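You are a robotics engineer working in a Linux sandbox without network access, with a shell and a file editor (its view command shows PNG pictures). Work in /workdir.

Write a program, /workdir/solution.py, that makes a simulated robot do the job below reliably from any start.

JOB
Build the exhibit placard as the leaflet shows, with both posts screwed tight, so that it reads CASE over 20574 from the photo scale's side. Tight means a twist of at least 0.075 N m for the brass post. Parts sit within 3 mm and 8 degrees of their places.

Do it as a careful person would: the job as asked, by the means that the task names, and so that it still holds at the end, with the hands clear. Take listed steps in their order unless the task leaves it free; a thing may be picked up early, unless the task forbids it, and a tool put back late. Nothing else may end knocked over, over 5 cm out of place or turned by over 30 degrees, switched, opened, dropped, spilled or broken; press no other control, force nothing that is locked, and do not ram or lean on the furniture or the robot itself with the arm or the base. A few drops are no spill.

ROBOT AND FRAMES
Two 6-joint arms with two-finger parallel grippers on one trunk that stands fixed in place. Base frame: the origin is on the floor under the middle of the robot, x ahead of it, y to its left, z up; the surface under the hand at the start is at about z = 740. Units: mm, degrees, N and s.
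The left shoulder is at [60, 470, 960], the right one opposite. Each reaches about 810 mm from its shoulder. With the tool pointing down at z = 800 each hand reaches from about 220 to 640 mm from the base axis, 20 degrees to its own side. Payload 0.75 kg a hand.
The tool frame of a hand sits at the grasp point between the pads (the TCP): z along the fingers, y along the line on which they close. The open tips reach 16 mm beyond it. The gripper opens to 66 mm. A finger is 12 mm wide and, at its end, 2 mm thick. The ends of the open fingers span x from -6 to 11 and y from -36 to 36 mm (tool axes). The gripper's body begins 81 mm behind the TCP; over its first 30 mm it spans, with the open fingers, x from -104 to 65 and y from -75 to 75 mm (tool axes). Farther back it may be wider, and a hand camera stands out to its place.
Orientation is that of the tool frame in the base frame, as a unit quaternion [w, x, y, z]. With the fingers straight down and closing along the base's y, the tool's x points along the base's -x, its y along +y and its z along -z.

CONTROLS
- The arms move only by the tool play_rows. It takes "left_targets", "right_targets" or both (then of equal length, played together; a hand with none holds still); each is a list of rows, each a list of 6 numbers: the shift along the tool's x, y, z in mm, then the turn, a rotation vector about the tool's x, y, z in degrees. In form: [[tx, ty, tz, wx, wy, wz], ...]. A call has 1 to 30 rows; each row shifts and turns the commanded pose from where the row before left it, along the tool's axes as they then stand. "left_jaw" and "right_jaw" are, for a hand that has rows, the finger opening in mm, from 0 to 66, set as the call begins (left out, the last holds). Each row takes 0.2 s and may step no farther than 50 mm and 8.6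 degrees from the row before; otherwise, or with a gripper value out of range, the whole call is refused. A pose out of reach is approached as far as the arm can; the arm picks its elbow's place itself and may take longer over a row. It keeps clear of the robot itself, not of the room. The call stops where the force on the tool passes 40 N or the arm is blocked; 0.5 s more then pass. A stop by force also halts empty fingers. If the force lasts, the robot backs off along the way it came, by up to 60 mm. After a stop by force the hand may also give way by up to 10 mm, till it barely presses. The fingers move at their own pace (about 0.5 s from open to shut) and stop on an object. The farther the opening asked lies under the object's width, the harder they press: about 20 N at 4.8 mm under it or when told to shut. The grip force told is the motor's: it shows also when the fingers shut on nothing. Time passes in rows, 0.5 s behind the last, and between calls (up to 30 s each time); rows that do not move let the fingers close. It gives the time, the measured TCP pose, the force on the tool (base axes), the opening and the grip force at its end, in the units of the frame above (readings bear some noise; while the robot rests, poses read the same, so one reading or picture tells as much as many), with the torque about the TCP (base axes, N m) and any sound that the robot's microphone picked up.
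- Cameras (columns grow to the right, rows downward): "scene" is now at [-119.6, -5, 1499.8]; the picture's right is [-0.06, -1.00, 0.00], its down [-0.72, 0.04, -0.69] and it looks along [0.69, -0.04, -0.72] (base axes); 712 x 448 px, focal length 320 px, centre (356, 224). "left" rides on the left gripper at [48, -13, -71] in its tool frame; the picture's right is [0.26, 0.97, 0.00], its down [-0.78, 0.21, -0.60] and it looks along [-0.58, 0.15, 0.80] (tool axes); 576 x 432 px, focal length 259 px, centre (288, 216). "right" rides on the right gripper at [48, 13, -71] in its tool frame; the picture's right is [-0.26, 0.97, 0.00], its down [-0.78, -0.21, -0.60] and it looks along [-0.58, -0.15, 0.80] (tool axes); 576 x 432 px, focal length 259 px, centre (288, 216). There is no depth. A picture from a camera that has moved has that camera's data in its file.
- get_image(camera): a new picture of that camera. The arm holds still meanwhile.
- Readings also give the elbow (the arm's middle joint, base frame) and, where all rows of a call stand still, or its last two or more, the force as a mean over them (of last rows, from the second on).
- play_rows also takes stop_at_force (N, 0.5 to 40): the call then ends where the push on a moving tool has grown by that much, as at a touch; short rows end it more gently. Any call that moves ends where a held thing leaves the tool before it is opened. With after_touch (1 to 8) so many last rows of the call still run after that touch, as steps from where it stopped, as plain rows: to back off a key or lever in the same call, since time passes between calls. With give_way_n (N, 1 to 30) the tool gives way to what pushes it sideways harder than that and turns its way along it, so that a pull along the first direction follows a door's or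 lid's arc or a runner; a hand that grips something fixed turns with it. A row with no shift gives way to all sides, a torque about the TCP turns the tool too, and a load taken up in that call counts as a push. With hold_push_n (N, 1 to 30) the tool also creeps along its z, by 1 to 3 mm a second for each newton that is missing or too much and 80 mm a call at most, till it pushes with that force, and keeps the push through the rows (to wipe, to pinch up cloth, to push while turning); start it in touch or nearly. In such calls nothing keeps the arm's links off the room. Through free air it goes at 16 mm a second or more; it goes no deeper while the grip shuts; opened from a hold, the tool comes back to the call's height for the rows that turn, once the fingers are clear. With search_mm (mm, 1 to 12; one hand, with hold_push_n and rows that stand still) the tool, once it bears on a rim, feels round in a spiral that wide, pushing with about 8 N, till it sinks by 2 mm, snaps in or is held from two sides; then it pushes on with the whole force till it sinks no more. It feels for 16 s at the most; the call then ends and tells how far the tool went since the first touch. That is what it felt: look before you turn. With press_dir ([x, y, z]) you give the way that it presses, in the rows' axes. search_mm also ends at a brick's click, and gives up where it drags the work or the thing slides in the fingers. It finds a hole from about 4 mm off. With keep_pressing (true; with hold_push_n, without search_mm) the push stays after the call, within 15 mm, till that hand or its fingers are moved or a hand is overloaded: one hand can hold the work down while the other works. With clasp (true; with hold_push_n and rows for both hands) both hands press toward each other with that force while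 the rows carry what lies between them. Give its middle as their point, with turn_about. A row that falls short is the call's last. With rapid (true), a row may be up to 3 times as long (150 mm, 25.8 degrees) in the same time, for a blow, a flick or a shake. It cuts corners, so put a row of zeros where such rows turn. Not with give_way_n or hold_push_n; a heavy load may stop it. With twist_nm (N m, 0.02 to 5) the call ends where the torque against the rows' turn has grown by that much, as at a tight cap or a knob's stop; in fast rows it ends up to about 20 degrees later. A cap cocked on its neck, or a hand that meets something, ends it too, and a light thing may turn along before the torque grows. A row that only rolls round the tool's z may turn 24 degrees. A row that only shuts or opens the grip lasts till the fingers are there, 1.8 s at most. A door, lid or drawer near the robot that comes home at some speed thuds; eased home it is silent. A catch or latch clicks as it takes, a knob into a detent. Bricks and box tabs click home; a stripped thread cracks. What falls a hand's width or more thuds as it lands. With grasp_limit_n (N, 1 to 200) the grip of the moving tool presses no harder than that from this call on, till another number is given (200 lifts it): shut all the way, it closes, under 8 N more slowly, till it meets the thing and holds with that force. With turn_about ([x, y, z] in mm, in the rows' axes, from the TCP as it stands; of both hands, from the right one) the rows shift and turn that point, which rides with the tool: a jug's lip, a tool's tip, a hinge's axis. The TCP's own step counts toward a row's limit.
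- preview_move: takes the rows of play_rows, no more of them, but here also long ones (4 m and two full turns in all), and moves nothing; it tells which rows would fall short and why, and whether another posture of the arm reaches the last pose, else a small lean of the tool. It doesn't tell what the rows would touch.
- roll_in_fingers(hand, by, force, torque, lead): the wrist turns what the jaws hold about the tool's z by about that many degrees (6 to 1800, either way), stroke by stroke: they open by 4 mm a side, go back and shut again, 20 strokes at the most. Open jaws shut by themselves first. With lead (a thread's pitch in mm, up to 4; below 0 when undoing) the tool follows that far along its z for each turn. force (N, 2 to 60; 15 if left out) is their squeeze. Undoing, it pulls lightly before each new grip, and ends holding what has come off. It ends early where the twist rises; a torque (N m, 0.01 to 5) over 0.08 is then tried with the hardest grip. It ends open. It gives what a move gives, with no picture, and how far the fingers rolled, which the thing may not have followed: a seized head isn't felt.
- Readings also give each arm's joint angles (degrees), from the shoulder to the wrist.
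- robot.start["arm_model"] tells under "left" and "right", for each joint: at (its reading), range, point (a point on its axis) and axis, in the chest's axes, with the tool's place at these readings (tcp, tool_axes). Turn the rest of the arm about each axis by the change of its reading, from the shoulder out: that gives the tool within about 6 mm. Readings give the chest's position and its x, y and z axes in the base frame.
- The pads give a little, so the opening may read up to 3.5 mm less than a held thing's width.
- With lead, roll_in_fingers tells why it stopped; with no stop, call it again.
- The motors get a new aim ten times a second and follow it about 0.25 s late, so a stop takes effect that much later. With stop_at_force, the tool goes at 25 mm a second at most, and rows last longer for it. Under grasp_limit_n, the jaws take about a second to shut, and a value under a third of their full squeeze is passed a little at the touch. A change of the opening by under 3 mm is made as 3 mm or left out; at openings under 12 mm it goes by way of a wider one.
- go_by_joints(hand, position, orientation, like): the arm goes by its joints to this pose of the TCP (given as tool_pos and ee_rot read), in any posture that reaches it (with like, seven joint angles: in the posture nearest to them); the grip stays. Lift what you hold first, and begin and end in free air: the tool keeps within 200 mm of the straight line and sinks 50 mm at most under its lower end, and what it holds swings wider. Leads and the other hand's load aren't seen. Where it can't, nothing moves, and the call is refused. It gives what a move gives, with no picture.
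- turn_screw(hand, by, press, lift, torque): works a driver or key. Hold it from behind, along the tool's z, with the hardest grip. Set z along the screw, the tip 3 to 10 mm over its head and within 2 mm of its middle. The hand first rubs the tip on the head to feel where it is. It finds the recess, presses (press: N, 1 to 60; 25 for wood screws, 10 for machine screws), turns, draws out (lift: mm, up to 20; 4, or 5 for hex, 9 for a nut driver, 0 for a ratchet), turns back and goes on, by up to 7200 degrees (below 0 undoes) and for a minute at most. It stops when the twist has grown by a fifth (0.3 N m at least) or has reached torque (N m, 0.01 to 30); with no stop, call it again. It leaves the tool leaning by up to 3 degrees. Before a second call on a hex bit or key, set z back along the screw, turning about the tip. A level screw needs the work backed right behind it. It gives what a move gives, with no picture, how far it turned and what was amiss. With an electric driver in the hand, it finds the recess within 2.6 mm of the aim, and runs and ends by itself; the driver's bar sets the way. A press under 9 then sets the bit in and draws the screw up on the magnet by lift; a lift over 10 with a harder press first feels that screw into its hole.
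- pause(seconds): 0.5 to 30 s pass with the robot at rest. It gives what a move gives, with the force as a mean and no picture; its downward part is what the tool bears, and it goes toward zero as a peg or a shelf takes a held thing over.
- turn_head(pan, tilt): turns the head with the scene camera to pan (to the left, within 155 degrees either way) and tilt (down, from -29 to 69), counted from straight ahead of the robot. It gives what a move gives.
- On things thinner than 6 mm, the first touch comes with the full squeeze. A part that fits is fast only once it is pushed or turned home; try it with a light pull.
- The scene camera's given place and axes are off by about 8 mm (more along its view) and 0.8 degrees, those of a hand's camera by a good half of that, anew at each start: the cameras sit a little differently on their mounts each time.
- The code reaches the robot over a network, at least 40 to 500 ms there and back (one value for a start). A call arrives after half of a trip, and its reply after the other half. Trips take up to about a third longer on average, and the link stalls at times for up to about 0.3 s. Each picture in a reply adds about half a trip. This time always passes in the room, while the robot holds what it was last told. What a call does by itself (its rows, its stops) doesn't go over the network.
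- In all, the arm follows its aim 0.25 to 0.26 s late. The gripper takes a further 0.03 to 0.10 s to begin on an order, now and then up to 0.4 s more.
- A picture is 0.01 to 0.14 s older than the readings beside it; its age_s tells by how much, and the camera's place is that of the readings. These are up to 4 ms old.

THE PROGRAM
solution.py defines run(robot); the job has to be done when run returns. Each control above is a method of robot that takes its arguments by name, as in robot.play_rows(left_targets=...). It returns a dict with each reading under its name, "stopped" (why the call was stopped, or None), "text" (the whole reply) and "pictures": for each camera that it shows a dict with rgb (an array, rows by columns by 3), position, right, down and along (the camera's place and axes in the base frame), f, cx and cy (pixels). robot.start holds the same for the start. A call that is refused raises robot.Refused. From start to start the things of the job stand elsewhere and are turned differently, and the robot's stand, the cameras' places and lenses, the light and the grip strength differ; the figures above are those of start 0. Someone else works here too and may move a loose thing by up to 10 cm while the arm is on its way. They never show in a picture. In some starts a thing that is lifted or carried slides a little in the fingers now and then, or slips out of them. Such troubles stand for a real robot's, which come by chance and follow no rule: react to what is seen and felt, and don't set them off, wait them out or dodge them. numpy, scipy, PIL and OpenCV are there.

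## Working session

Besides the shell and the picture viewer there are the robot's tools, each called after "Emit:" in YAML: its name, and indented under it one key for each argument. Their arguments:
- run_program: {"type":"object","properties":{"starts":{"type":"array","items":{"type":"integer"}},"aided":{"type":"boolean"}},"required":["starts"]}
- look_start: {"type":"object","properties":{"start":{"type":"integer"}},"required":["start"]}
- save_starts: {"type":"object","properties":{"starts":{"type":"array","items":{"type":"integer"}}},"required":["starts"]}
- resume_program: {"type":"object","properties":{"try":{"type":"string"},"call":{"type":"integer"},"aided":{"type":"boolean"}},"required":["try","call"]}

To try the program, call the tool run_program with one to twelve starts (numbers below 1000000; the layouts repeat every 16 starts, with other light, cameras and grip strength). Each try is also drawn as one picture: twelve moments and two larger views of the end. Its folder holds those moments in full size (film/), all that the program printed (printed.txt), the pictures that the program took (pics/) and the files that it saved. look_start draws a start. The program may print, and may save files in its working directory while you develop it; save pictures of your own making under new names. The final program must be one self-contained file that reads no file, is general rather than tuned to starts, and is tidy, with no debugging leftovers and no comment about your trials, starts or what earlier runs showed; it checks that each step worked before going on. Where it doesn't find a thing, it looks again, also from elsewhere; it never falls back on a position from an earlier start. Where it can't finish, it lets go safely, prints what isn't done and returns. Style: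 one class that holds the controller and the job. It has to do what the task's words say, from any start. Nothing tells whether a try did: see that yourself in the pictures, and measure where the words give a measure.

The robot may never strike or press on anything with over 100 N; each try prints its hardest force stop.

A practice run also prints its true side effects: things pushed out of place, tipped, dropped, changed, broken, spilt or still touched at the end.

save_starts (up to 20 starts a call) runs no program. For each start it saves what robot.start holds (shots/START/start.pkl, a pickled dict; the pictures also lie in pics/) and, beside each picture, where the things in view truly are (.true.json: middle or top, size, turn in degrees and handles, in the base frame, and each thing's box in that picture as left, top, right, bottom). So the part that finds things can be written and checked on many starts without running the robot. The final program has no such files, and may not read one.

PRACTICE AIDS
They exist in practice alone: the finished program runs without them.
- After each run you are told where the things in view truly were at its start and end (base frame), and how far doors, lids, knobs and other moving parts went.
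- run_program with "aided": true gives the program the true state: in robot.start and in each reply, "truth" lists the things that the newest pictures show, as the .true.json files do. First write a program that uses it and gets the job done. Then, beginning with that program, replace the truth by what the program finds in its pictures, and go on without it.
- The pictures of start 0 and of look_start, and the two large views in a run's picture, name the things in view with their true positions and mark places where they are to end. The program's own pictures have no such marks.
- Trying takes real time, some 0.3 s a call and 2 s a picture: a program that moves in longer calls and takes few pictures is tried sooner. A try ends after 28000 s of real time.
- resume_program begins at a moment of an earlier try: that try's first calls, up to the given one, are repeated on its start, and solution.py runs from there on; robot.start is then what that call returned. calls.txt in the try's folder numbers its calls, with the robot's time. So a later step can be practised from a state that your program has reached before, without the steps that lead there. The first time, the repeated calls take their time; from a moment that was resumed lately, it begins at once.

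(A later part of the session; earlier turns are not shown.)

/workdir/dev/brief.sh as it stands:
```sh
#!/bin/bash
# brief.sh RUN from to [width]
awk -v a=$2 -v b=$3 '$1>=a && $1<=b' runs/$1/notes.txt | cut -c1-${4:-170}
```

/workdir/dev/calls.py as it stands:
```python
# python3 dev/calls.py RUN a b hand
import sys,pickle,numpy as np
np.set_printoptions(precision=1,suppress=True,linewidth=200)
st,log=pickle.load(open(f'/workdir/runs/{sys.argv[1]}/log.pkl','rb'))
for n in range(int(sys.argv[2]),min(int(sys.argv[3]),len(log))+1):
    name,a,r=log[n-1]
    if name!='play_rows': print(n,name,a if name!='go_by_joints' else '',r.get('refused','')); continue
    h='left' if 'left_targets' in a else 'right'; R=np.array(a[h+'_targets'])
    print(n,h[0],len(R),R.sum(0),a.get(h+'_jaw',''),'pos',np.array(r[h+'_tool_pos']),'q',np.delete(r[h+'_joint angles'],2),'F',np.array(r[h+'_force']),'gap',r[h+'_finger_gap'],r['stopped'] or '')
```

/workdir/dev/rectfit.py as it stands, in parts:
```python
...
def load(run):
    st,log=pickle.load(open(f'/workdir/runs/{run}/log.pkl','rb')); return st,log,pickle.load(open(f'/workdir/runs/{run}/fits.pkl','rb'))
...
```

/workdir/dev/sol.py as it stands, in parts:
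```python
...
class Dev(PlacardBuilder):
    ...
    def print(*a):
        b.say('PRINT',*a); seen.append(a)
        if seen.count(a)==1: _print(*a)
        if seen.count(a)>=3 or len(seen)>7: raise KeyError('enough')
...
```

```bash
cd /workdir && dev/brief.sh 021_start2 80 260 175 | grep "PECK\|truth\|PLAN\|PRINT" | sed 's/  */ /g'; echo; dev/brief.sh 021_start3 60 125 175 | grep -v "track. base\|True  " | sed 's/  */ /g'
```

```text
93 truth [459.0, 200.0, 830.0] yaw -127.0 tilt 7 [763.0, 896.0] est [458.27 193.81 829.79] 58 0
93 PECK post 3.9 aim [ 0. -8.] hover [-0.45 -8.21 7.76] seen [ 0.56 -7.02 3.91 0.29 0.03 -0.27] F [-5.1 5.8 6.6]
102 truth [470.0, 198.0, 830.0] yaw -127.0 tilt 7 [763.0, 896.0] est [468.36 191.8 829.79] 58 0
102 PECK post 4.0 aim [0. 0.] hover [0.49 0.08 8.23] seen [ 2.94 3.83 3.96 0.58 0.07 -0.6 ] F [-0.8 -0.2 6.6]
111 truth [466.0, 201.0, 830.0] yaw -126.0 tilt 7 [763.0, 896.0] est [464.48 195.31 829.78] 59 0
111 PECK post 4.0 aim [-1.47 -1.92] hover [-1.72 -1.64 8.07] seen [-0.9 -0.22 3.92 0.38 0.32 0.12] F [-2.1 -0.9 7.4]
119 truth [465.0, 201.0, 830.0] yaw -127.0 tilt 7 [763.0, 896.0] est [463.39 194.88 829.86] 59 0
119 PECK post 4.0 aim [-1.02 -1.81] hover [-1.31 -1.44 6.91] seen [-0.38 -1.68 3.99 0.05 0.29 0.15] F [-1.7 -0.3 5.5]
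125 truth [467.0, 199.0, 830.0] yaw -127.0 tilt 7 [763.0, 896.0] est [465.71 192.89 829.86] 58 0
125 PECK post 3.9 aim [-1.53 -0.69] hover [-1.44 -0.98 7.25] seen [ 0.28 1.13 3.86 0.39 0.23 -0.33] F [-2.1 1.9 6.1]
135 truth [467.0, 201.0, 830.0] yaw -127.0 tilt 8 [763.0, 896.0] est [465.38 194.44 829.78] 58 1
135 PECK post 3.9 aim [-1.62 -0.28] hover [-0.8 -0.95 8.44] seen [-1.27 0.88 3.8 0.46 0.49 0.08] F [-2.7 -1.9 8.9]
143 truth [466.0, 200.0, 830.0] yaw -127.0 tilt 7 [763.0, 896.0] est [464.41 193.41 829.83] 58 0
143 PECK post 3.8 aim [-0.57 -1.62] hover [-0.4 -1.78 6.84] seen [-0. -0.39 3.79 0.2 0.08 -0.05] F [-3.1 0.7 5.7]
153 truth [466.0, 197.0, 829.0] yaw -127.0 tilt 8 [763.0, 896.0] est [464.52 191.28 829.76] 58 1
153 PECK post 3.8 aim [-0.28 -2.05] hover [-0.39 -1.55 7.23] seen [ 3.08 0.15 3.77 0.5 0.35 -0.81] F [-7.6 6.7 8.7]
163 truth [468.0, 200.0, 830.0] yaw -127.0 tilt 8 [763.0, 896.0] est [466.28 193.91 829.78] 58 1
163 PECK post 3.8 aim [-2.15 -0.32] hover [-2.21 0.02 7.49] seen [ 0. 2.04 3.8 0.6 0.45 -0.15] F [-5.5 5.7 8.7]
172 truth [465.0, 201.0, 830.0] yaw -127.0 tilt 8 [763.0, 896.0] est [463.48 194.71 829.81] 58 1
172 PECK post 3.8 aim [-1.45 -2.1 ] hover [-1. -2.18 7.45] seen [-0.55 -0.73 3.81 0.57 0.32 0.08] F [-7.4 6.5 9.2]
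182 truth [465.0, 203.0, 830.0] yaw -128.0 tilt 8 [763.0, 896.0] est [463.3 197.57 829.83] 58 0
182 PECK post 3.7 aim [-2.73 -1.38] hover [-2.57 0.51 9.35] seen [-3.69 -1.34 3.73 0.35 0.2 0.02] F [-5.9 5. 9.2]
191 truth [467.0, 202.0, 830.0] yaw -128.0 tilt 7 [763.0, 896.0] est [464.87 196.91 829.94] 58 0
191 PECK post 3.8 aim [-2.8 -0.88] hover [-2.86 -0.57 6.65] seen [-2.95 -0.07 3.8 0.11 -0.01 -0.03] F [-2.5 1.8 5.5]
201 truth [466.0, 199.0, 830.0] yaw -128.0 tilt 7 [763.0, 896.0] est [464.2 193.42 829.68] 59 0
201 PECK post 3.7 aim [ 0.3 -1.62] hover [-0.2 -2.59 7.7 ] seen [ 1.41 -0.18 3.65 0.18 0.34 -0.17] F [-5.9 3.6 9.2]
209 truth [464.0, 198.0, 830.0] yaw -128.0 tilt 8 [763.0, 896.0] est [462.6 192.81 829.66] 58 1
209 PECK post 3.7 aim [-0.13 -2.74] hover [-0.56 -2.67 7.49] seen [ 1.48 -0.99 3.61 0.88 0.54 -0.01] F [-5.9 5.6 9.6]
216 truth [467.0, 202.0, 830.0] yaw -128.0 tilt 7 [763.0, 896.0] est [465.49 195.98 829.74] 58 1
216 PECK post 3.7 aim [-1.99 0.54] hover [-1.93 0.99 8.24] seen [-1.91 1.05 3.67 0.22 0.68 -0.3 ] F [-4.7 1.8 9.2]
217 PRINT Setback: the post doesn't go into its place.
220 PLAN post 7 left w 16 lean -55 off 0 take 0.0 give 1.5 
231 truth [468.0, 203.0, 830.0] yaw 171.0 tilt 3 [764.0, 896.0] est [461.86 193.94 829.59] -1 2
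231 PECK post 3.6 aim [ 0. -8.] hover [ 0.25 -8.09 7.57] seen [ 0.01 -5.22 3.57 -1.77 0.26 0.34] F [-3.9 2.9 8.8]
241 truth [475.0, 202.0, 830.0] yaw 170.0 tilt 1 [764.0, 896.0] est [467.53 193.15 829.89] -1 1
241 PECK post 3.9 aim [0. 0.] hover [-0.4 0.85 6.79] seen [ 1.34 3.32 3.86 0.76 -0.38 0.21] F [-2.6 0.7 8.4]
248 truth [467.0, 199.0, 830.0] yaw 170.0 tilt 1 [764.0, 896.0] est [460.01 190.43 829.71] -2 1
248 PECK post 3.7 aim [ 0. -8.] hover [-0.33 -8.1 8.68] seen [ 4.17 -3.79 3.67 1.07 -0.27 -0.27] F [ 0.4 -0.3 8.4]
255 truth [471.0, 204.0, 830.0] yaw 170.0 tilt 1 [764.0, 896.0] est [464. 195.3 829.95] -2 0
255 PECK post 3.9 aim [-0.67 -1.66] hover [-1.05 -1.71 6.71] seen [-1.27 -0.61 3.93 0.53 0.12 0.17] F [-1.7 2.3 6. ]

78 truth [453.0, 117.0, 830.0] yaw 19.0 tilt 3 [764.0, 896.0] est [450.82 117.43 829.35] 61 1
78 PECK post 3.4 aim [ 0. -8.] hover [ 1.68 -6.63 8.97] seen [-4.42 -6.55 3.34 0.45 0.58 0.1 ] F [-2.2 -1.3 5.3]
88 truth [462.0, 118.0, 830.0] yaw 21.0 tilt 4 [763.0, 897.0] est [458.84 117. 829.61] 61 1
88 PECK post 3.7 aim [0. 0.] hover [ 1.75 -0.01 4.77] seen [-3.77 1.64 3.62 0.6 0.51 -0.01] F [-3.1 -5.2 3.2]
98 truth [458.0, 111.0, 826.0] yaw 22.0 tilt 0 [760.0, 892.0] est [456.97 112.46 825.42] 61 0
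98 PECK post -0.6 aim [ 1.88 -0.82] hover [ 1.66 -1.2 7.51] seen [ 1.34 -0.65 -0.58 0.29 0.02 0.11] F [-10. -14.5 7.1]
101 >> confirm ('post', 6) t=219
102 truth [458.0, 111.0, 826.0] yaw 22.0 tilt 0 [760.0, 892.0] est [458.25 114.46 825.36] 61 2
102 PUT post [ 1.58 -0.69 -0.59 -2.8 0.48 150.11]
102 >> screw ('post', 6) t=219
117 WIND left n 41 320 0.08 before [(22.0, 760.0)] [([439.0, -27.0], -90.0)]
123 PRINT Setback: the fingers missed the post.
123 >> recover t=279
125 >> survey t=283
```

```bash
cd /workdir && python3 dev/calls.py 021_start3 103 123 | cut -c1-190; python3 - <<'EOF'
import pickle
st,log=pickle.load(open('runs/021_start3/log.pkl','rb'))
for n in range(101,130):
    name,a,r=log[n-1]
    for t in r.get('truth',[]):
        if t['name']=='brass post' and t['centre'][1]>0: print(n,name,t['centre'],t['yaw'],t['tilt'],t['foot_top_z'])
EOF
rm -f v/*.png; python3 dev/show.py 021_start3 102-124 2 .8
```

```text
103 r 16 [ 108.2 -209.6 -244.4   13.2   18.3   18.5] 66.0 pos [ 465.  -237.5  988.1] q [ 28.2   6.1 100.4   5.3  47.5 -13.1] F [ 4.7  2.7 -0.6] gap 65.9 
104 r 15 [ 247.  -211.5 -101.    10.3   28.    37.2] 66.0 pos [ 300.6 -523.7 1030.8] q [-11.1 -20.9 116.8  -1.8  84.2 -10.7] F [ 3.3 -0.1 -0.2] gap 65.9 
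105 l 19 [ -18.4 -230.6   16.5    1.     1.2  -73.2] 40.0 pos [ 469.4  305.  1021.9] q [21.4 15.2 77.1  1.3 86.1 92. ] F [-4.7  2.4 -2.4] gap 40.0 
106 l 19 [180.6  22.3 119.4  -1.    0.2 -45.4] 40.0 pos [455.7 106.6 912.9] q [ 42.2  38.8  59.6   1.   79.8 158.4] F [-1.7  0.9  2.5] gap 40.0 
107 get_image {'camera': 'left'} 
108 l 7 [-1.7 -0.3 70.8  0.1  0.3 -0.3]  pos [456.4 104.4 843.8] q [ 42.2  42.8  65.9   1.3  69.1 158.4] F [ 0.3 -0.2  1.7] gap 40.0 
109 get_image {'camera': 'left'} 
110 l 2 [  0.6  -5.9 -14.6   0.9   1.4  -0.5]  pos [456.5 106.3 841.1] q [ 42.1  42.7  66.6   1.1  68.5 158.5] F [ 3.8 -4.3 -1.5] gap 40.0 
111 l 2 [ 5.4  2.9 -5.4  0.2  0.6  0.5]  pos [456.7 105.7 843.9] q [ 42.2  42.6  66.4   0.9  68.8 158.7] F [ 1.2  0.2 -2.9] gap 40.0 
112 l 4 [0. 0. 0. 0. 0. 0.] 0.0 pos [456.8 104.8 846.2] q [ 42.3  42.5  66.    1.   69.2 158.7] F [-1.   1.5 -0.2] gap 11.2 
113 l 21 [  0.9   0.1  -2.4   0.    0.  160.5]  pos [457.7 101.7 850.4] q [42.5 42.3 65.5  0.8 69.3 -1. ] F [ 4.3 -4.8 -2.4] gap 11.2 
114 l 20 [  0.   0.   0.  -0.  -0. 160.]  pos [457.1 101.8 850.9] q [  42.5   42.2   65.5    0.9   69.4 -161. ] F [ 0.7 -0.2 -2.9] gap 11.2 
115 l 3 [0. 0. 0. 0. 0. 0.] 30.0 pos [457.5 102.  851.2] q [  42.5   42.2   65.5    0.7   69.4 -161.1] F [ 1.5 -1.4 -1.9] gap 30.2 
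116 l 22 [  -7.4   -6.8   22.7    0.5   -2.5 -161.1]  pos [454.4 107.6 838.4] q [42.2 43.1 66.3  1.2 69.4 -1.4] F [-3.2  3.1  1.2] gap 30.2 
117 l 21 [  -0.   -0.    0.    0.   -0. -160.]  pos [455.9 106.1 837.8] q [ 42.2  43.3  66.2   1.2  68.8 158.6] F [ 0.  -0.4 -0.1] gap 30.2 
118 get_image {'camera': 'left'} 
119 l 2 [  4.9   3.2 -15.4   0.5   1.6   0.5]  pos [455.1 105.6 841.4] q [ 42.3  42.6  66.7   1.2  68.5 158.7] F [ 5.1 -4.5 -1.8] gap 30.2 
120 l 2 [ 2.5 -7.1 -5.5  0.6  0.6 -0.4]  pos [457.2 104.7 845.9] q [ 42.3  42.6  65.9   1.   69.1 158.9] F [-0.2  0.3 -2. ] gap 30.2 
121 l 2 [-9.4  2.7 21.9 -0.9 -2.4  0.6]  pos [457.1 105.9 840.4] q [ 42.3  43.   66.2   0.8  68.7 158.7] F [ 0.8 -0.8  1.9] gap 30.2 
122 l 2 [  3.8  -0.3 -17.3   0.3   1.8  -0.2]  pos [455.1 106.  841.2] q [ 42.2  42.7  66.6   1.2  68.7 158.5] F [ 4.1 -2.6 -1.8] gap 30.2 
123 l 4 [0. 0. 0. 0. 0. 0.] 0.0 pos [454.6 106.5 842.9] q [ 42.2  42.3  67.    1.2  68.5 158.5] F [ 0.4 -1.3 -2.2] gap 0.0 
101 play_rows [458.0, 111.0, 826.0] 22.0 0 [760.0, 892.0]
102 get_image [458.0, 111.0, 826.0] 22.0 0 [760.0, 892.0]
103 play_rows [458.0, 111.0, 826.0] 22.0 0 [760.0, 892.0]
104 play_rows [458.0, 111.0, 826.0] 22.0 0 [760.0, 892.0]
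105 play_rows [458.0, 111.0, 826.0] 22.0 0 [760.0, 892.0]
106 play_rows [458.0, 111.0, 826.0] 22.0 0 [760.0, 892.0]
107 get_image [458.0, 111.0, 826.0] 22.0 0 [760.0, 892.0]
108 play_rows [458.0, 111.0, 826.0] 22.0 0 [760.0, 892.0]
109 get_image [458.0, 111.0, 826.0] 22.0 0 [760.0, 892.0]
110 play_rows [458.0, 111.0, 826.0] 22.0 0 [760.0, 892.0]
111 play_rows [458.0, 111.0, 826.0] 22.0 0 [760.0, 892.0]
112 play_rows [458.0, 111.0, 827.0] 22.0 0 [761.0, 893.0]
113 play_rows [461.0, 105.0, 831.0] -139.0 2 [765.0, 898.0]
114 play_rows [458.0, 107.0, 832.0] 61.0 1 [766.0, 898.0]
115 play_rows [535.0, 118.0, 763.0] 108.0 102 [739.0, 787.0]
116 play_rows [534.0, 117.0, 761.0] 110.0 104 [734.0, 788.0]
117 play_rows [534.0, 117.0, 761.0] 110.0 104 [734.0, 788.0]
118 get_image [534.0, 117.0, 761.0] 110.0 104 [734.0, 788.0]
119 play_rows [534.0, 117.0, 761.0] 110.0 104 [734.0, 788.0]
120 play_rows [534.0, 117.0, 761.0] 110.0 104 [734.0, 788.0]
121 play_rows [534.0, 117.0, 761.0] 110.0 104 [734.0, 788.0]
122 play_rows [534.0, 117.0, 761.0] 110.0 104 [734.0, 788.0]
123 play_rows [534.0, 117.0, 761.0] 110.0 104 [734.0, 788.0]
124 play_rows [534.0, 117.0, 761.0] 110.0 104 [734.0, 788.0]
125 play_rows [534.0, 117.0, 761.0] 110.0 104 [734.0, 788.0]
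126 play_rows [534.0, 117.0, 761.0] 110.0 104 [734.0, 788.0]
127 play_rows [534.0, 117.0, 761.0] 110.0 104 [734.0, 788.0]
128 get_image [534.0, 117.0, 761.0] 110.0 104 [734.0, 788.0]
129 play_rows [534.0, 117.0, 761.0] 110.0 104 [734.0, 788.0]
[102, 107, 109, 118]
```

View /workdir/v/a.png

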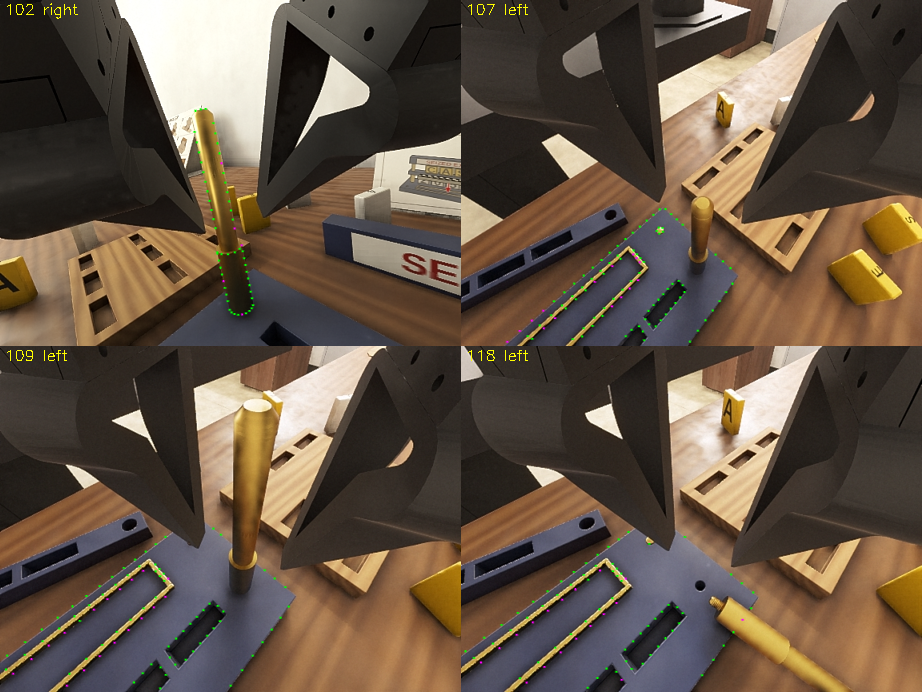

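```bash
cd /workdir && python3 dev/calls.py 021_start2 794 804 | cut -c1-190; python3 dev/calls.py 021_start2 840 851 | cut -c1-190; python3 - <<'EOF'
import pickle
st,log=pickle.load(open('runs/021_start2/log.pkl','rb'))
last=None
for n in range(785,930):
    name,a,r=log[n-1]
    for t in r.get('truth',[]):
        if t['name']=='title bar' and (t['centre'],t['yaw'],t['tilt'])!=last: last=(t['centre'],t['yaw'],t['tilt']); print(n,name,t['centre'],t['yaw'],t['tilt'],t['foot_top_z'])
print(log[802][2]['text'][:1500])
EOF
dev/brief.sh 021_start2 790 880 150 | grep "title\|PRINT\|>>" 
```

```text
794 get_image {'camera': 'left'} 
795 l 5 [-5.2  4.5 63.  -1.2 -2.1  0.2]  pos [567.7 282.5 802.8] q [ 21.2  48.5  63.5  -2.8  68.4 151.3] F [ 2.1 -0.6  2.2] gap 31.8 
796 get_image {'camera': 'left'} 
797 l 4 [ 1.7 -1.8 20.1  0.2  0.4 -0.1]  pos [570.8 283.6 782.2] q [ 21.   50.6  63.5  -2.8  65.8 151.3] F [0.3 0.1 0.6] gap 31.8 
798 l 5 [0. 0. 0. 0. 0. 0.] 0.0 pos [570.  284.3 780.4] q [ 21.   50.8  63.5  -2.9  65.9 151.3] F [-0.4 -0.4  3.9] gap 10.8 
799 l 6 [  5.1  -6.4 -46.    1.1   1.6  -0.2]  pos [570.  285.3 806.6] q [ 20.9  48.7  62.3  -2.9  69.7 151.3] F [ 0.5  0.2 -3.4] gap 10.8 
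800 get_image {'camera': 'left'} 
801 l 21 [  90.    70.2 -139.7    0.7    1.2   72.3]  pos [508.1 183.4 942. ] q [33.6 38.3 54.9 -2.6 86.8 91.8] F [-0.1  0.7 -2.8] gap 10.8 
802 l 20 [128.9 -77.9 -66.6   1.9  -0.1 100.7]  pos [ 384.3   73.8 1003.2] q [51.8 31.7 54.6 -2.7 92.5  9. ] F [ 5.5 -7.6  0.6] gap 10.8 
803 l 20 [  6.7 -54.1 211.1   1.2   1.5  27.8]  pos [344.9  49.8 809.8] q [ 56.7  40.2  77.9  -2.4  60.8 -12.7] F [ 0.5 -1.4  2.3] gap 0.0 stopped in row 18 (left hand): the held thing left 
804 go_by_joints  
840 r 27 [ 18.6 272.7 182.    1.9  -2.8  95.6] 42.0 pos [ 573.7 -254.8  835.3] q [ 25.2  50.6  53.   -6.9  77.8 124.6] F [-7.9 -4.3  0.3] gap 42.0 
841 get_image {'camera': 'right'} 
842 r 5 [-2.3 -4.  43.1  0.5  0.   0.2]  pos [ 572.  -254.8  797.1] q [ 25.2  52.4  57.1  -7.   71.1 125.2] F [1.7 1.  2.3] gap 42.0 
843 get_image {'camera': 'right'} 
844 r 5 [-1.1  0.4 26.1  0.  -0.1  0. ]  pos [ 570.1 -259.6  767.8] q [ 24.8  54.9  58.2  -7.1  68.3 125.2] F [-6.7 -2.4  1.8] gap 42.0 
845 r 2 [ 2.9  6.1 -5.9 -1.   0.7  0.2]  pos [ 576.9 -256.7  772.2] q [ 24.7  55.   57.   -7.   67.9 125.2] F [1.9 1.2 0.2] gap 42.0 
846 r 2 [ -3.6  -1.8 -11.5  -0.   -0.2  -0. ]  pos [ 572.4 -260.2  772.2] q [ 24.7  54.7  57.6  -7.2  68.9 125.2] F [ 9.2  3.7 -2. ] gap 42.0 
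847 r 5 [0. 0. 0. 0. 0. 0.] 0.0 pos [ 572.1 -260.3  772.5] q [ 24.7  54.7  57.7  -7.1  68.9 125.2] F [7.4 3.5 0.5] gap 21.8 
848 r 6 [ -2.2   4.7 -32.1  -0.5   0.3  -0.1]  pos [ 570.  -261.6  796.4] q [ 24.7  52.4  57.2  -7.1  72.3 125. ] F [ 0.   0.5 -5.3] gap 21.8 
849 get_image {'camera': 'right'} 
850 r 17 [ 167.7 -185.  -214.3    0.2    2.1  -15.5]  pos [ 575.9 -258.9  894.5] q [ 24.8  48.   46.5  -7.1  86.9 123.9] F [ 1.2 -0.3 -2.1] gap 0.0 stopped in row 5 (right hand): the held th
851 go_by_joints  
785 play_rows [574.0, -262.0, 758.0] -96.0 0 [740.0, 776.0]
847 play_rows [573.0, -262.0, 758.0] -96.0 0 [740.0, 776.0]
848 play_rows [571.0, -264.0, 782.0] -96.0 1 [763.0, 801.0]
850 play_rows [593.0, -266.0, 751.0] -99.0 90 [740.0, 762.0]
clock: 1329.2
left_tool_pos: [344.9, 49.8, 809.8]
left_ee_rot: [0.016, 0.578, 0.816, 0.013]
left_force: [0.5, -1.4, 2.3]
left_ft_torque: [0.04, 0.03, 0.02]
left_finger_gap: 0.0
left_grasp_force: 25.8
left_joint angles: [56.7, 40.2, 0.0, 77.9, -2.4, 60.8, -12.7]
left_elbow: [190.9, 270.1, 1150.9]
right_tool_pos: [303.8, -513.5, 1030.1]
right_ee_rot: [0.019, 0.02, 1.0, -0.011]
right_force: [-0.1, -0.1, 0.3]
right_ft_torque: [-0.02, 0.01, -0.01]
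right_finger_gap: 66.0
right_grasp_force: 0.0
right_joint angles: [-9.4, -22.3, 0.0, 118.1, -1.0, 81.9, -7.0]
right_elbow: [1.8, -460.0, 1260.2]
left joints allow a turn about the tool's z of: [160.0, -180.0]
chest position: [-0.2, -0.0, 960.1]
chest axes: [[1.0, 0.0, 0.0], [0.0, 1.0, 0.0], [0.0, 0.0, 1.0]]
head pan, tilt: [0.1, 50.0]
stopped in row 18 (left hand): the held thing left the tool; the commanded pose is now the measured one
791 >> confirm ('letter', 10) t=1303
792 >> put ('letter', 9) t=1303
792 >> pick ('letter', 9) t=1303
800 >> set_down t=1315
803 PRINT Setback: the left arm was stopped on its way.
803 >> recover t=1329
803 >> survey t=1329
806    track s title 3 True  1.00 n348 s0 [ 0.7  0.6 -0.2  0.1 -0.   0. ]
809 >> put ('letter', 9) t=1346
809 >> pick ('letter', 9) t=1346
837 >> confirm ('letter', 9) t=1386
838 >> put ('title', 3) t=1386
838 PLAN title 3 right w 22 lean -7 off 0 take 0.0 give inf station [311. -45.] -75
838 >> pick ('title', 3) t=1386
841    track r title 3 True  0.99 n138 s9 [-3.2  0.5  2.4  0.1  0.7 -0. ]
843    track r title 3 True  1.00 n143 s5 [ 1.2 -0.5 -1.8 -0.  -0.2  0. ]
849    track r title 3 True  0.91 n114 s5 [ 1.   0.2 -1.7  0.4 -0.3  0.2] 0.93 n121 s1 [ 6.4 -0.  -2.1  0.1  0.1  0.1]
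849 >> set_down t=1408
850 PRINT Setback: the right arm was stopped on its way.
850 >> recover t=1410
850 >> survey t=1410
853    track s title 3 True  0.91 n320 s1 [-3.6 -1.  -1.2 -0.1 -0.2  1.7]
853 ADOPT s title 3 True [ 580. -271.  740.] 79 0 merit 0.83 fill 0.00 share 0.91
855    track r title 3 True  0.63 n209 s1 [ 0.4 -0.8  0.2  0.1  0.2 -0.1]
857    track r title 3 False  0.46 n142 s0 [-1.4 -0.9 -0.4  0.   0.1 -0.1]
857    track r title 3 True  0.70 n210 s29 [-0.   4.5  5.1  4.6  0.8 -0. ]
857 ADOPT r title 3 True [ 583. -275.  740.] 80 0 merit 0.56 fill 0.00 share 0.70
859    track r title 3 False  0.60 n208 s5 [-1.5 -4.8 -2.3 -0.1  0.1 -0. ]
859    track r title 3 True  0.71 n227 s5 [ 0.7  3.5 -4.2  0.4  0.3 -1.1]
859 ADOPT r title 3 True [ 579. -302.  740.] -98 0 merit 0.54 fill 0.00 share 0.71
861    track r title 3 True  0.61 n195 s31 [ 3.6 -8.4  5.5 -0.3  0.2  0.3]
863    track r title 3 False  0.59 n201 s6 [-7.8  0.8 -2.2 -0.1 -0.   0. ]
863    track r title 3 False  0.64 n217 s6 [ 2.1  1.9 -4.3 -0.5 -0.5  0.5]
863 ADOPT r title 3 False [ 578. -273.  740.] -100 0 merit 0.47 fill 0.00 share 0.64
865    track r title 3 True  0.77 n224 s7 [-2.9  1.8  2.2  2.3  0.2 -0.2]
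865 ADOPT r title 3 True [ 583. -287.  740.] 81 0 merit 0.48 fill 0.00 share 0.77
867    track r title 3 False  0.44 n154 s1 [-2.9  4.2 -0.1  0.1  0.   0.3]
869    track r title 3 True  0.74 n183 s4 [ 0.   1.9  0.6  1.9 -0.5 -0.1]
869 ADOPT r title 3 True [ 587. -234.  740.] 81 0 merit 0.67 fill 0.00 share 0.74
871    track r title 3 True  0.66 n210 s4 [-54.4   0.8   1.2   0.    0.1  -0.1]
873    track r title 3 True  0.62 n217 s16 [ 0.7  2.1  3.7  0.3 -0.1  0.2]
875    track r title 3 True  0.62 n183 s6 [ 9.5 -0.9 -1.7  0.1 -0.1  0.1]
875 >> put ('title', 3) t=1452
875 PLAN title 3 right w 22 lean -35 off 0 take 1.0 give 1.0 
875 >> pick ('title', 3) t=1452
877    track r title 3 False  0.36 n54 s0 [-0.  -0.9  0.1 -0.   0.  -0.2] 0.36 n54 s0 [ 0.2 -0.8  0.  -0.  -0.  -0.2]
877 PRINT Setback: the title is not where it was.
877 >> recover t=1459
877 >> survey t=1459
879    track s title 3 True  0.91 n320 s1 [-1.1 -1.3 -0.7 -0.  -0.2 -0.1]
```

```bash
cd /workdir && for s in 0 1 5; do grep "scale" runs/021_start$s/notes.txt | grep "PLAN\|PECK\|PUT" | cut -c1-170; grep -B1 "PECK scale" runs/021_start$s/notes.txt | head -1; python3 - <<EOF
import pickle,numpy as np
st,log=pickle.load(open('runs/021_start$s/log.pkl','rb'))
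last=None; B=None
for n in range(len(log)-45,len(log)+1):
    name,a,r=log[n-1]
    for t in r.get('truth',[]):
        if t['name']=='placard base': B=t
    for t in r.get('truth',[]):
        if t['name']=='photo scale' and B and (t['centre'],t['yaw'],t['tilt'])!=last and t['centre'][2]<786 and t['centre'][2]>765:
            last=(t['centre'],t['yaw'],t['tilt']); y=np.radians(B['yaw']); d=np.array(t['centre'][:2])-B['centre'][:2]
            print('  ',n,name,np.round([d@[np.cos(y),np.sin(y)],d@[-np.sin(y),np.cos(y)]+29],1),t['centre'][2],t['yaw']-B['yaw'],t['tilt'],t['foot_top_z'])
EOF
done; dev/brief.sh 021_start1 520 548 130 | grep -v "out of reach"; python3 dev/calls.py 021_start1 530 536 | cut -c1-150; dev/brief.sh 021_start0 846 853 120
```

```text
820 PLAN scale 4 right w 24 lean -0 off 0 take 0.3 give 1.3 
844 PECK scale -2.3 aim [0. 0.] hover [0.19 1.16 7.91] seen [-1.68  0.22 -2.36  0.48 -0.01  0.71] F [-3.7 -7.1  5.6]
848 PUT scale [-0.66 -0.33 -0.01  0.75 -0.11  0.27]
844    truth [413.0, -17.0, 777.0] yaw 84.0 tilt 28 [765.0, 790.0] est [416.54 -16.19 777.43] -96 28
   828 play_rows [379.2 -10.6] 775.0 205.0 1 [767.0, 783.0]
   838 play_rows [ 0.5 -4.1] 785.0 180.0 28 [773.0, 798.0]
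   840 play_rows [ 0.3 -2.1] 784.0 180.0 28 [772.0, 797.0]
   841 play_rows [ 0.4 -3.1] 780.0 180.0 28 [767.0, 793.0]
   842 play_rows [-0.7 -2.2] 777.0 180.0 28 [765.0, 790.0]
   846 play_rows [-1.1  0.7] 772.0 180.0 0 [764.0, 780.0]
879 PLAN scale 4 right w 24 lean -7 off 0 take 0.5 give 1.6 
903 PECK scale -2.9 aim [0. 0.] hover [ 0.71 -0.11  7.43] seen [-0.77  2.17 -3.47  0.45  0.34 -0.05] F [0.7 0.8 5.1]
903    truth [440.0, 51.0, 777.0] yaw -87.0 tilt 28 [763.0, 790.0] est [437.7   51.05 776.23] 93 28
   887 play_rows [280.1 -33.7] 774.0 7.0 0 [766.0, 782.0]
   899 play_rows [-0.7 -3. ] 784.0 0.0 28 [771.0, 796.0]
   900 play_rows [-0.7 -3. ] 779.0 0.0 28 [766.0, 792.0]
   901 play_rows [-0.7 -3. ] 778.0 0.0 28 [766.0, 791.0]
   902 play_rows [-0.6 -1. ] 777.0 0.0 28 [763.0, 790.0]
   904 play_rows [-0.6 -1. ] 777.0 -1.0 28 [764.0, 791.0]
   905 play_rows [-1.4  2. ] 774.0 -1.0 15 [764.0, 785.0]
838 PLAN scale 4 right w 24 lean -7 off 0 take 0.5 give 1.6 
865 PECK scale -4.0 aim [0. 0.] hover [-0.25  0.16  8.33] seen [-1.35  3.17 -4.46  0.77  0.27 -0.03] F [-2.3 -4.1 11.3]
865    truth [422.0, 48.0, 776.0] yaw -92.0 tilt 29 [763.0, 789.0] est [427.34  58.22 775.34] -91 29
   847 play_rows [ 294.4 -105.9] 776.0 -5.0 0 [768.0, 784.0]
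   860 play_rows [ 0.6 -3. ] 781.0 0.0 28 [769.0, 794.0]
   861 play_rows [ 0.6 -3. ] 778.0 -1.0 28 [765.0, 791.0]
   862 play_rows [-0.4 -3. ] 778.0 -1.0 29 [765.0, 791.0]
   863 play_rows [-1.5 -1. ] 776.0 -1.0 29 [763.0, 789.0]
   867 play_rows [-1.5  2. ] 775.0 -1.0 16 [764.0, 786.0]
529    track l base 0 True  0.81 n84 s1 [ 0.4  0.1 -0.1  0.3  0.   0. ] 0.78 n81 s1 [ 0.4  0.2 -0.1  0.3  0.1  0.1]
529    track l number 13 True STRAYED - 0.67 n12 s20 [ -5.    0.2   1.5  -0.1 -22.6  -0.2]
529    truth [486.0, 149.0, 777.0] yaw -88.0 tilt 0 [752.0, 802.0] est [486.18 164.32 776.24] -88 22
529 PECK number 8.3 aim [0. 0.] hover [ 2.13  1.27 20.04] seen [ -5.53   0.04   1.27  -0.44 -22.38  -0.31] F [-4.8  2.6 11.3]
531    track l base 0 True  0.73 n93 s1 [ 0.2 -0.4  0.4 -0.1 -0.1  0.2] 0.72 n92 s1 [ 0.2 -0.2  0.4 -0.2 -0.1  0.4]
531    track l number 13 False  0.43 n23 s7 [-2.8 -0.2 -2.3  0.2 -1.4 -0.3] 0.29 n16 s1 [ 2.3  0.2 -1.5  0.   3.2 -0.1]
537    track l base 0 True  0.71 n84 s1 [ 0.1 -0.1 -0.1 -0.1 -0.   0.2] 0.68 n81 s0 [ 0.1  0.1 -0.  -0.2 -0.   0.3]
537    track l number 13 True STRAYED 0.48 n26 s7 [-2.3 -0.1 -2.2  0.2 -1.5 -0.1] 0.62 n36 s7 [12.   0.8 -1.7  0.6 -1.   0.8]
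537    truth [467.0, 161.0, 796.0] yaw -89.0 tilt 15 [766.0, 825.0] est [467.57 165.13 799.23] -90 2
537 PECK number 22.7 aim [ 2.   -0.02] hover [-26.5  -21.05  22.56] seen [-16.17 -17.31  22.36   1.75  -1.21  -2.4 ] F [-1.7  2.  
539    track l base 0 True  0.69 n81 s0 [ 0.1 -0.1  0.  -0.   0.   0. ] 0.70 n82 s0 [ 0.1 -0.2  0.  -0.   0.  -0. ]
539    track l number 13 True  0.66 n38 s1 [ 0.8  0.1  0.1  0.1 -0.2  0.2] 0.69 n40 s1 [ 1.6  0.1 -0.2  0.3  1.1  0.3]
545    track l base 0 True  0.87 n75 s2 [-0.4  0.6 -0.5  0.1  0.1  0.2] 0.84 n71 s1 [-0.4  1.  -0.5  0.1  0.1  0.4]
545    track l number 13 True STRAYED 0.55 n32 s0 [0.2 0.  0.1 0.  0.1 0.1] 0.62 n35 s5 [-0.6 -0.1 -2.7  0.4 13.4 -0.2]
545    truth [467.0, 166.0, 812.0] yaw -89.0 tilt 16 [783.0, 842.0] est [468.43 164.3  813.06] -89 13
545 PECK number 40.9 aim [2. 2.] hover [-17.1  -15.23  31.99] seen [-21.43 -16.36  36.82   1.88  12.94  -1.46] F [-2.9  2.6  1.8]
547    track l base 0 True  0.78 n91 s2 [ 0.2 -0.5  0.5  0.2 -0.1 -0.2] 0.80 n94 s2 [ 0.1 -0.7  0.3  0.3 -0.1 -0.3]
547    track l number 13 True  0.69 n38 s2 [-2.9 -0.1 -0.8  0.2  2.2 -0.1] 0.69 n38 s0 [-3.1 -0.2 -0.9  0.1  2.7 -0.1]
530 l 9 [-10.7  22.3 -18.1   2.2 -22.4   1.7]  pos [464.4 155.1 809.7] q [ 46.8  70.3  26.9 -25.3 111.4 139.1] F [0.3 0.2 1.7] gap 11.2 
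531 get_image {'camera': 'left'} 
532 l 4 [ 2.2  1.5  6.5 -0.3 -1.   0.7]  pos [464.8 156.2 806.6] q [ 46.8  70.4  27.5 -25.7 111.  138.7] F [ 3.2 -4.3  4.5] gap 11.2 
533 l 4 [-0.5  0.3 -0.8 -0.5 -2.5 -0.2]  pos [464.8 156.4 806.6] q [ 46.8  70.4  27.6 -25.7 110.9 138.4] F [ 1.1 -1.5  2.2] gap 11.2 
534 l 4 [-0.4  0.2 -0.9 -0.5 -2.4 -0.5]  pos [464.9 156.8 806.4] q [ 47.   70.1  28.4 -26.3 110.6 138.4] F [ 0.8 -0.3  1.7] gap 11.2 
535 l 4 [-0.9 -0.5 -0.4 -1.2 -1.7 -0.8]  pos [463.5 157.8 807.8] q [ 47.   70.3  27.9 -26.4 111.4 138.1] F [-8.7 10.   1.8] gap 11.2 
536 l 14 [-1.2 -2.4 -2.5 -0.7 -1.3 -0.8]  pos [466.2 159.  808.9] q [ 47.2  70.4  27.9 -27.6 111.2 137.2] F [-1.7  2.  -0.1] gap 11.2 
847 >> confirm ('scale', 4) t=1482
848    track r scale 4 True  0.84 n159 s1 [-1.7 -0.4 -0.1  0.7 -0.2  0.3]
848    truth [416.0, -17.0, 772.0] yaw 84.0 tilt 0 [764.0, 780.0] est [419.62 -16.55 772.11] -97 1
848 PUT scale [-0.66 -0.33 -0.01  0.75 -0.11  0.27]
848 >> review t=1482
850    track r base 0 True  0.55 n42 s8 [ 0.   3.5  0.2  0.2 -0.2  0.5] 0.57 n42 s0 [ 0.2  3.2  0.1 -0.  -0.1  0.7]
850    track r number 15 True  1.00 n35 s5 [ 0.1 -3.6  2.1 -0.1 -0.4  0.2]
850    track r number 16 True  1.00 n36 s3 [ 0.1 -2.7  2.  -0.1  0.1  0.1]
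850    track r number 12 True  1.00 n35 s3 [ 0.1 -2.6  1.8 -0.1  0.6  0.1]
850    track r rail 2 False  0.93 n96 s50 [-0.3 -1.4 -2.8 -0.4 -0.5 -0. ]
850    track r letter 9 True  0.85 n46 s9 [-1.2 -0.1 -2.6 -0.  -0.3 -0.1]
850    track r letter 8 True  0.95 n56 s4 [-0.3 -0.5 -1.6 -0.1  0.  -0.1]
850    track r title 3 True  0.83 n150 s12 [ 1.5 -0.7 -1.4 -2.4  0.2 -0.3]
850    track r scale 4 True  0.95 n230 s7 [ 0.1 -1.8 -0.   0.4  0.2 -0.2]
852    track r base 0 True  0.67 n45 s1 [ 1.  -0.4 -0.  -0.1 -0.1  0. ] 0.69 n46 s0 [ 1.7 -0.3 -0.3 -0.2  0.1  0.2]
852    track r number 12 True  1.00 n34 s5 [-0.5 -3.2  2.7  0.1 -0.   0. ]
852    track r number 14 True  1.00 n36 s1 [-0.1 -1.1  1.   0.1  0.5  0. ]
852    track r number 13 True  1.00 n33 s0 [ 0.5  0.3 -0.5 -0.   0.   0.1]
852    track r rail 2 True  0.97 n98 s10 [ 0.2  0.  -1.7 -0.3 -0.3  0. ]
852    track r letter 10 True  1.00 n38 s2 [ 0.7 -1.4  1.3 -0.   0.2 -0.1]
852    track r letter 11 True  1.00 n37 s3 [ 1.1  0.5 -0.3  0.1  0.4  0. ]
852    track r title 3 True  0.64 n196 s11 [-1.5 -0.8  1.1  0.3  0.1  0.2]
852    track r scale 4 True  0.96 n114 s11 [-0.2  1.1  0.3  0.3 -0.   0.1]
852 >> finish t=1491
853 PRINT Not done: a rail isn't seen in its place.
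853 cpu 84.71 clock 1497.5
```

```bash
cd /workdir && rm -f v/*.png; python3 - <<'EOF'
import pickle,cv2,numpy as np
def im(run,n):
    st,log=pickle.load(open(f'runs/{run}/log.pkl','rb')); name,a,r=log[n-1]
    while name!='get_image': n-=1; name,a,r=log[n-1]
    print(run,n); return r['pictures'][a['camera']]['rgb'][::-1,::-1,::-1]
cv2.imwrite('v/a.png',np.vstack([np.hstack([im('021_start2',857),im('021_start2',865)]),np.hstack([im('021_start1',909),im('021_start5',871)])]))
EOF
```

```text
021_start2 857
021_start2 865
021_start1 909
021_start5 871
```

View /workdir/v/a.png

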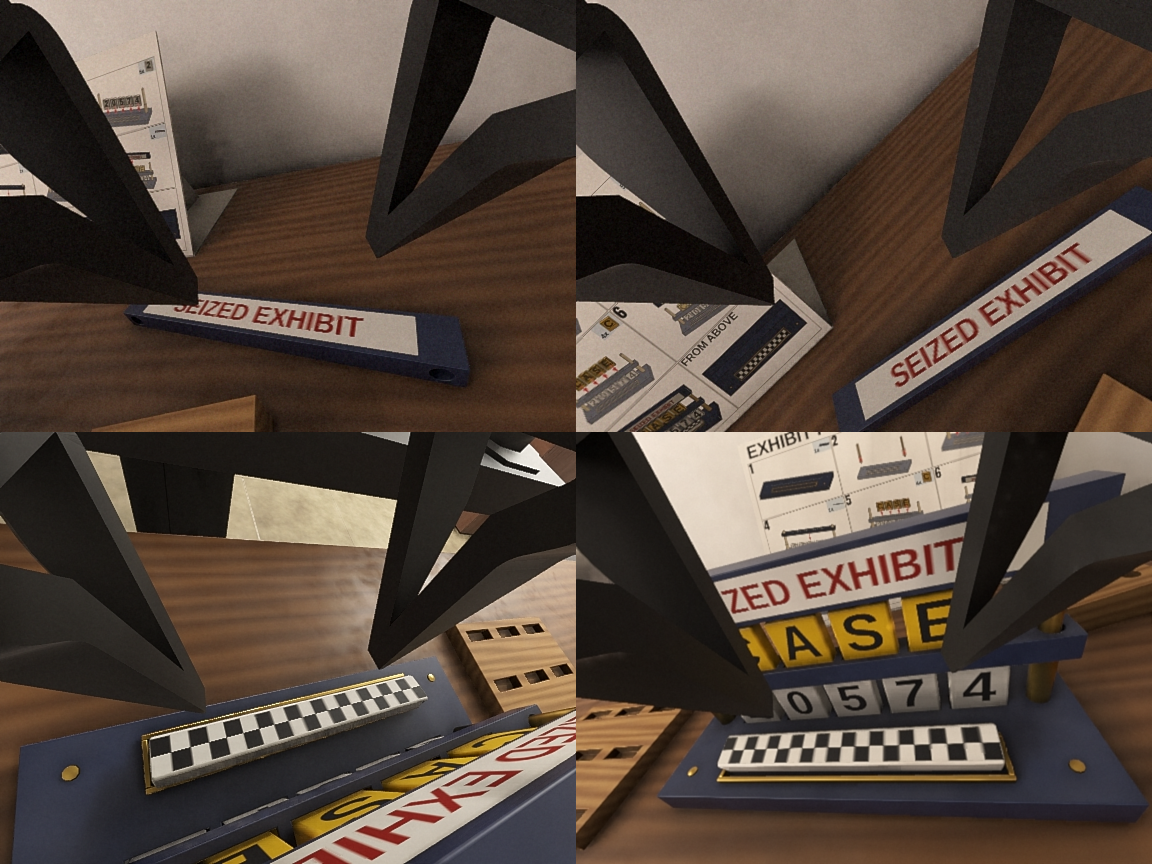

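```bash
cd /workdir && cat dev/offplan.py dev/lay.py dev/disc2.py; cp -r src src_021
```

```text
# plans every step of every layout without the robot
import sys,pickle,time; sys.path.insert(0,'/workdir/dev')
from sol import *
from lay import things
class Fake:
    Refused=Exception
    def __init__(s,st): s.start=st
for n in map(int,sys.argv[1:]) if len(sys.argv)>1 else range(16):
    b=Dev(Fake(pickle.load(open(f'/workdir/shots/{n}/start.pkl','rb')))); T=things(n); b.from_truth(T); t0=time.process_time()
    blocks(b,T); out=[]; rng=np.random.default_rng(n); sh=lambda l:[l[i] for i in rng.permutation(len(l))]
    tasks=b.list_tasks(b.of('base')[0],sorted(b.of('post'),key=lambda p:-b.where(p)[1,3]),sh(b.of('number')),b.of('rail')[0],sh(b.of('letter')),b.of('title')[0],b.of('scale')[0])
    for i,task in enumerate(tasks):
        part,seat=task.part,task.seat
        if i in(0,7,8):
            for p,h in b.early_moves(tasks[i:]): out.append('EARLY-%s(%.1f)'%(p.kind,h.take)); b.attach(p,None,h.station,[1]*6)
        txt=part.kind[0]+':'
        for k in range(4):
            try: h=b.plan(part,b.tilted(seat) if part.kind=='scale' else seat)
            except Setback as e: txt+='FAIL'; break
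            lean=np.degrees(np.arccos(-h.grip[2,2]))*(1 if h.grip[2,0]>0 else -1)
            txt+='%s%+.0f/%.0f'%(h.arm.hand[0].upper(),lean,norm(untwist(inv(h.grip)@h.approach)[3:])*(part.kind!='post'))
            if h.station is None: txt+='(%.1f,%.1f)'%(h.take,h.give); break
            txt+='(%.1f)>'%h.take
            if part.kind=='post':
                q=b.joints_for(h.arm,h.station@h.grip); h.arm.q=q; b.attach(part,h.arm,inv(h.grip),[1]*6); h.arm.gap=12
            else: b.attach(part,None,h.station,[1]*6)
        b.attach(part,seat.parent,seat.T@shift(z=-4*(part.kind=='post')),[1]*6)
        if part.kind in BARS or 'FAIL' in txt or h.take+h.give>5: out.append(txt)
        elif '>' in txt: out.append(part.kind[0]+'>')
    print(n,' '.join(out),'cpu %.0f'%(time.process_time()-t0),flush=True)
import json,numpy as np,glob
def things(s):
    out={}
    for f in sorted(glob.glob(f'/workdir/shots/{s}/pics/*.true.json')):
        for t in json.load(open(f))['things']: out[(t['name'],tuple(t['centre']))]=t
    return list(out.values())
if __name__=='__main__':
  for s in range(16):
    T=things(s); g=lambda n:[t for t in T if t['name']==n]
    B=g('placard base')[0]; a=np.radians(B['yaw']); ex=np.array([np.cos(a),np.sin(a)]); ey=np.array([-ex[1],ex[0]]); c=np.array(B['centre'][:2])
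    d=lambda p:'%d/%d'%(np.hypot(p[0]-60,p[1]-470),np.hypot(p[0]-60,p[1]+470))
    f=lambda t:'(%d,%d,%d)%s'%(t['centre'][0],t['centre'][1],t['yaw'],d(t['centre']))
    print(s,'base',f(B),'holes',d(c-138*ex+20*ey),d(c+138*ex+20*ey),'posts',[f(t) for t in g('brass post')],'title',[f(t) for t in g('title bar')],'rail',[f(t) for t in g('letter rail')],'ntiles',len(g('number tile'))+len(g('letter tile')),'far',max(min(map(int,d(t['centre']).split('/'))) for t in g('number tile')+g('letter tile')))
  print({t['name'] for s in range(16) for t in things(s)})
# scene discovery on the parked pictures of runs
import sys,pickle,time,json,glob; sys.path.insert(0,'/workdir/dev')
from sol import *
from lay import things
class Fake:
    Refused=Exception
    def __init__(s,st,r): s.start=st; s.r=r
    def get_image(s,camera): return s.r
ims=[]; V='-v' in sys.argv
for d in [a for a in sys.argv[1:] if a[0]!='-']:
  for seed in range(1 if V else 3):
    st,log=pickle.load(open(f'/workdir/runs/{d}/log.pkl','rb')); n=[i for i,c in enumerate(log) if c[1].get('camera')=='scene'][0]
    b=Dev(Fake(st,log[n][2])); b.rng=np.random.default_rng(seed); b.reading=log[n-1][2]
    for a in b.arms.values(): b.note_joints(a)
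    t0=time.process_time(); v=b.picture(); b.find_missing(v)
    print(d,b.check(things(int(d.split('start')[1])%16)),'cpu %.1f'%(time.process_time()-t0),' '.join('%s%s%s/%s'%(w[2][0],'' if w[4]=='True' else '!',w[-5][1:],w[-1][1:]) for w in [l.split() for _,l in b.robot.notes if l.startswith('ADOPT')]))
    if V:
        im=cv2.resize(log[n][2]['pictures']['scene']['rgb'][110:290,160:540,::-1],None,fx=2.4,fy=2.4,interpolation=cv2.INTER_CUBIC); C=inv(b.camera(v)[0])
        for p in b.parts:
            if p.found:
                _,uv,_,sh=project(v,C@b.where(p),p.shape.edges)
                for u in (uv[sh][::3]-[160,110]+.5)*2.4-.5: cv2.circle(im,tuple(np.round(u*8).astype(int).tolist()),4,(0,255,0),-1,cv2.LINE_AA,3)
        ims.append(im)
if V: ims+=[0*ims[0]]*(len(ims)%2); cv2.imwrite('/workdir/v/a.png',np.vstack([np.hstack(ims[i:i+2]) for i in range(0,len(ims),2)]))
```

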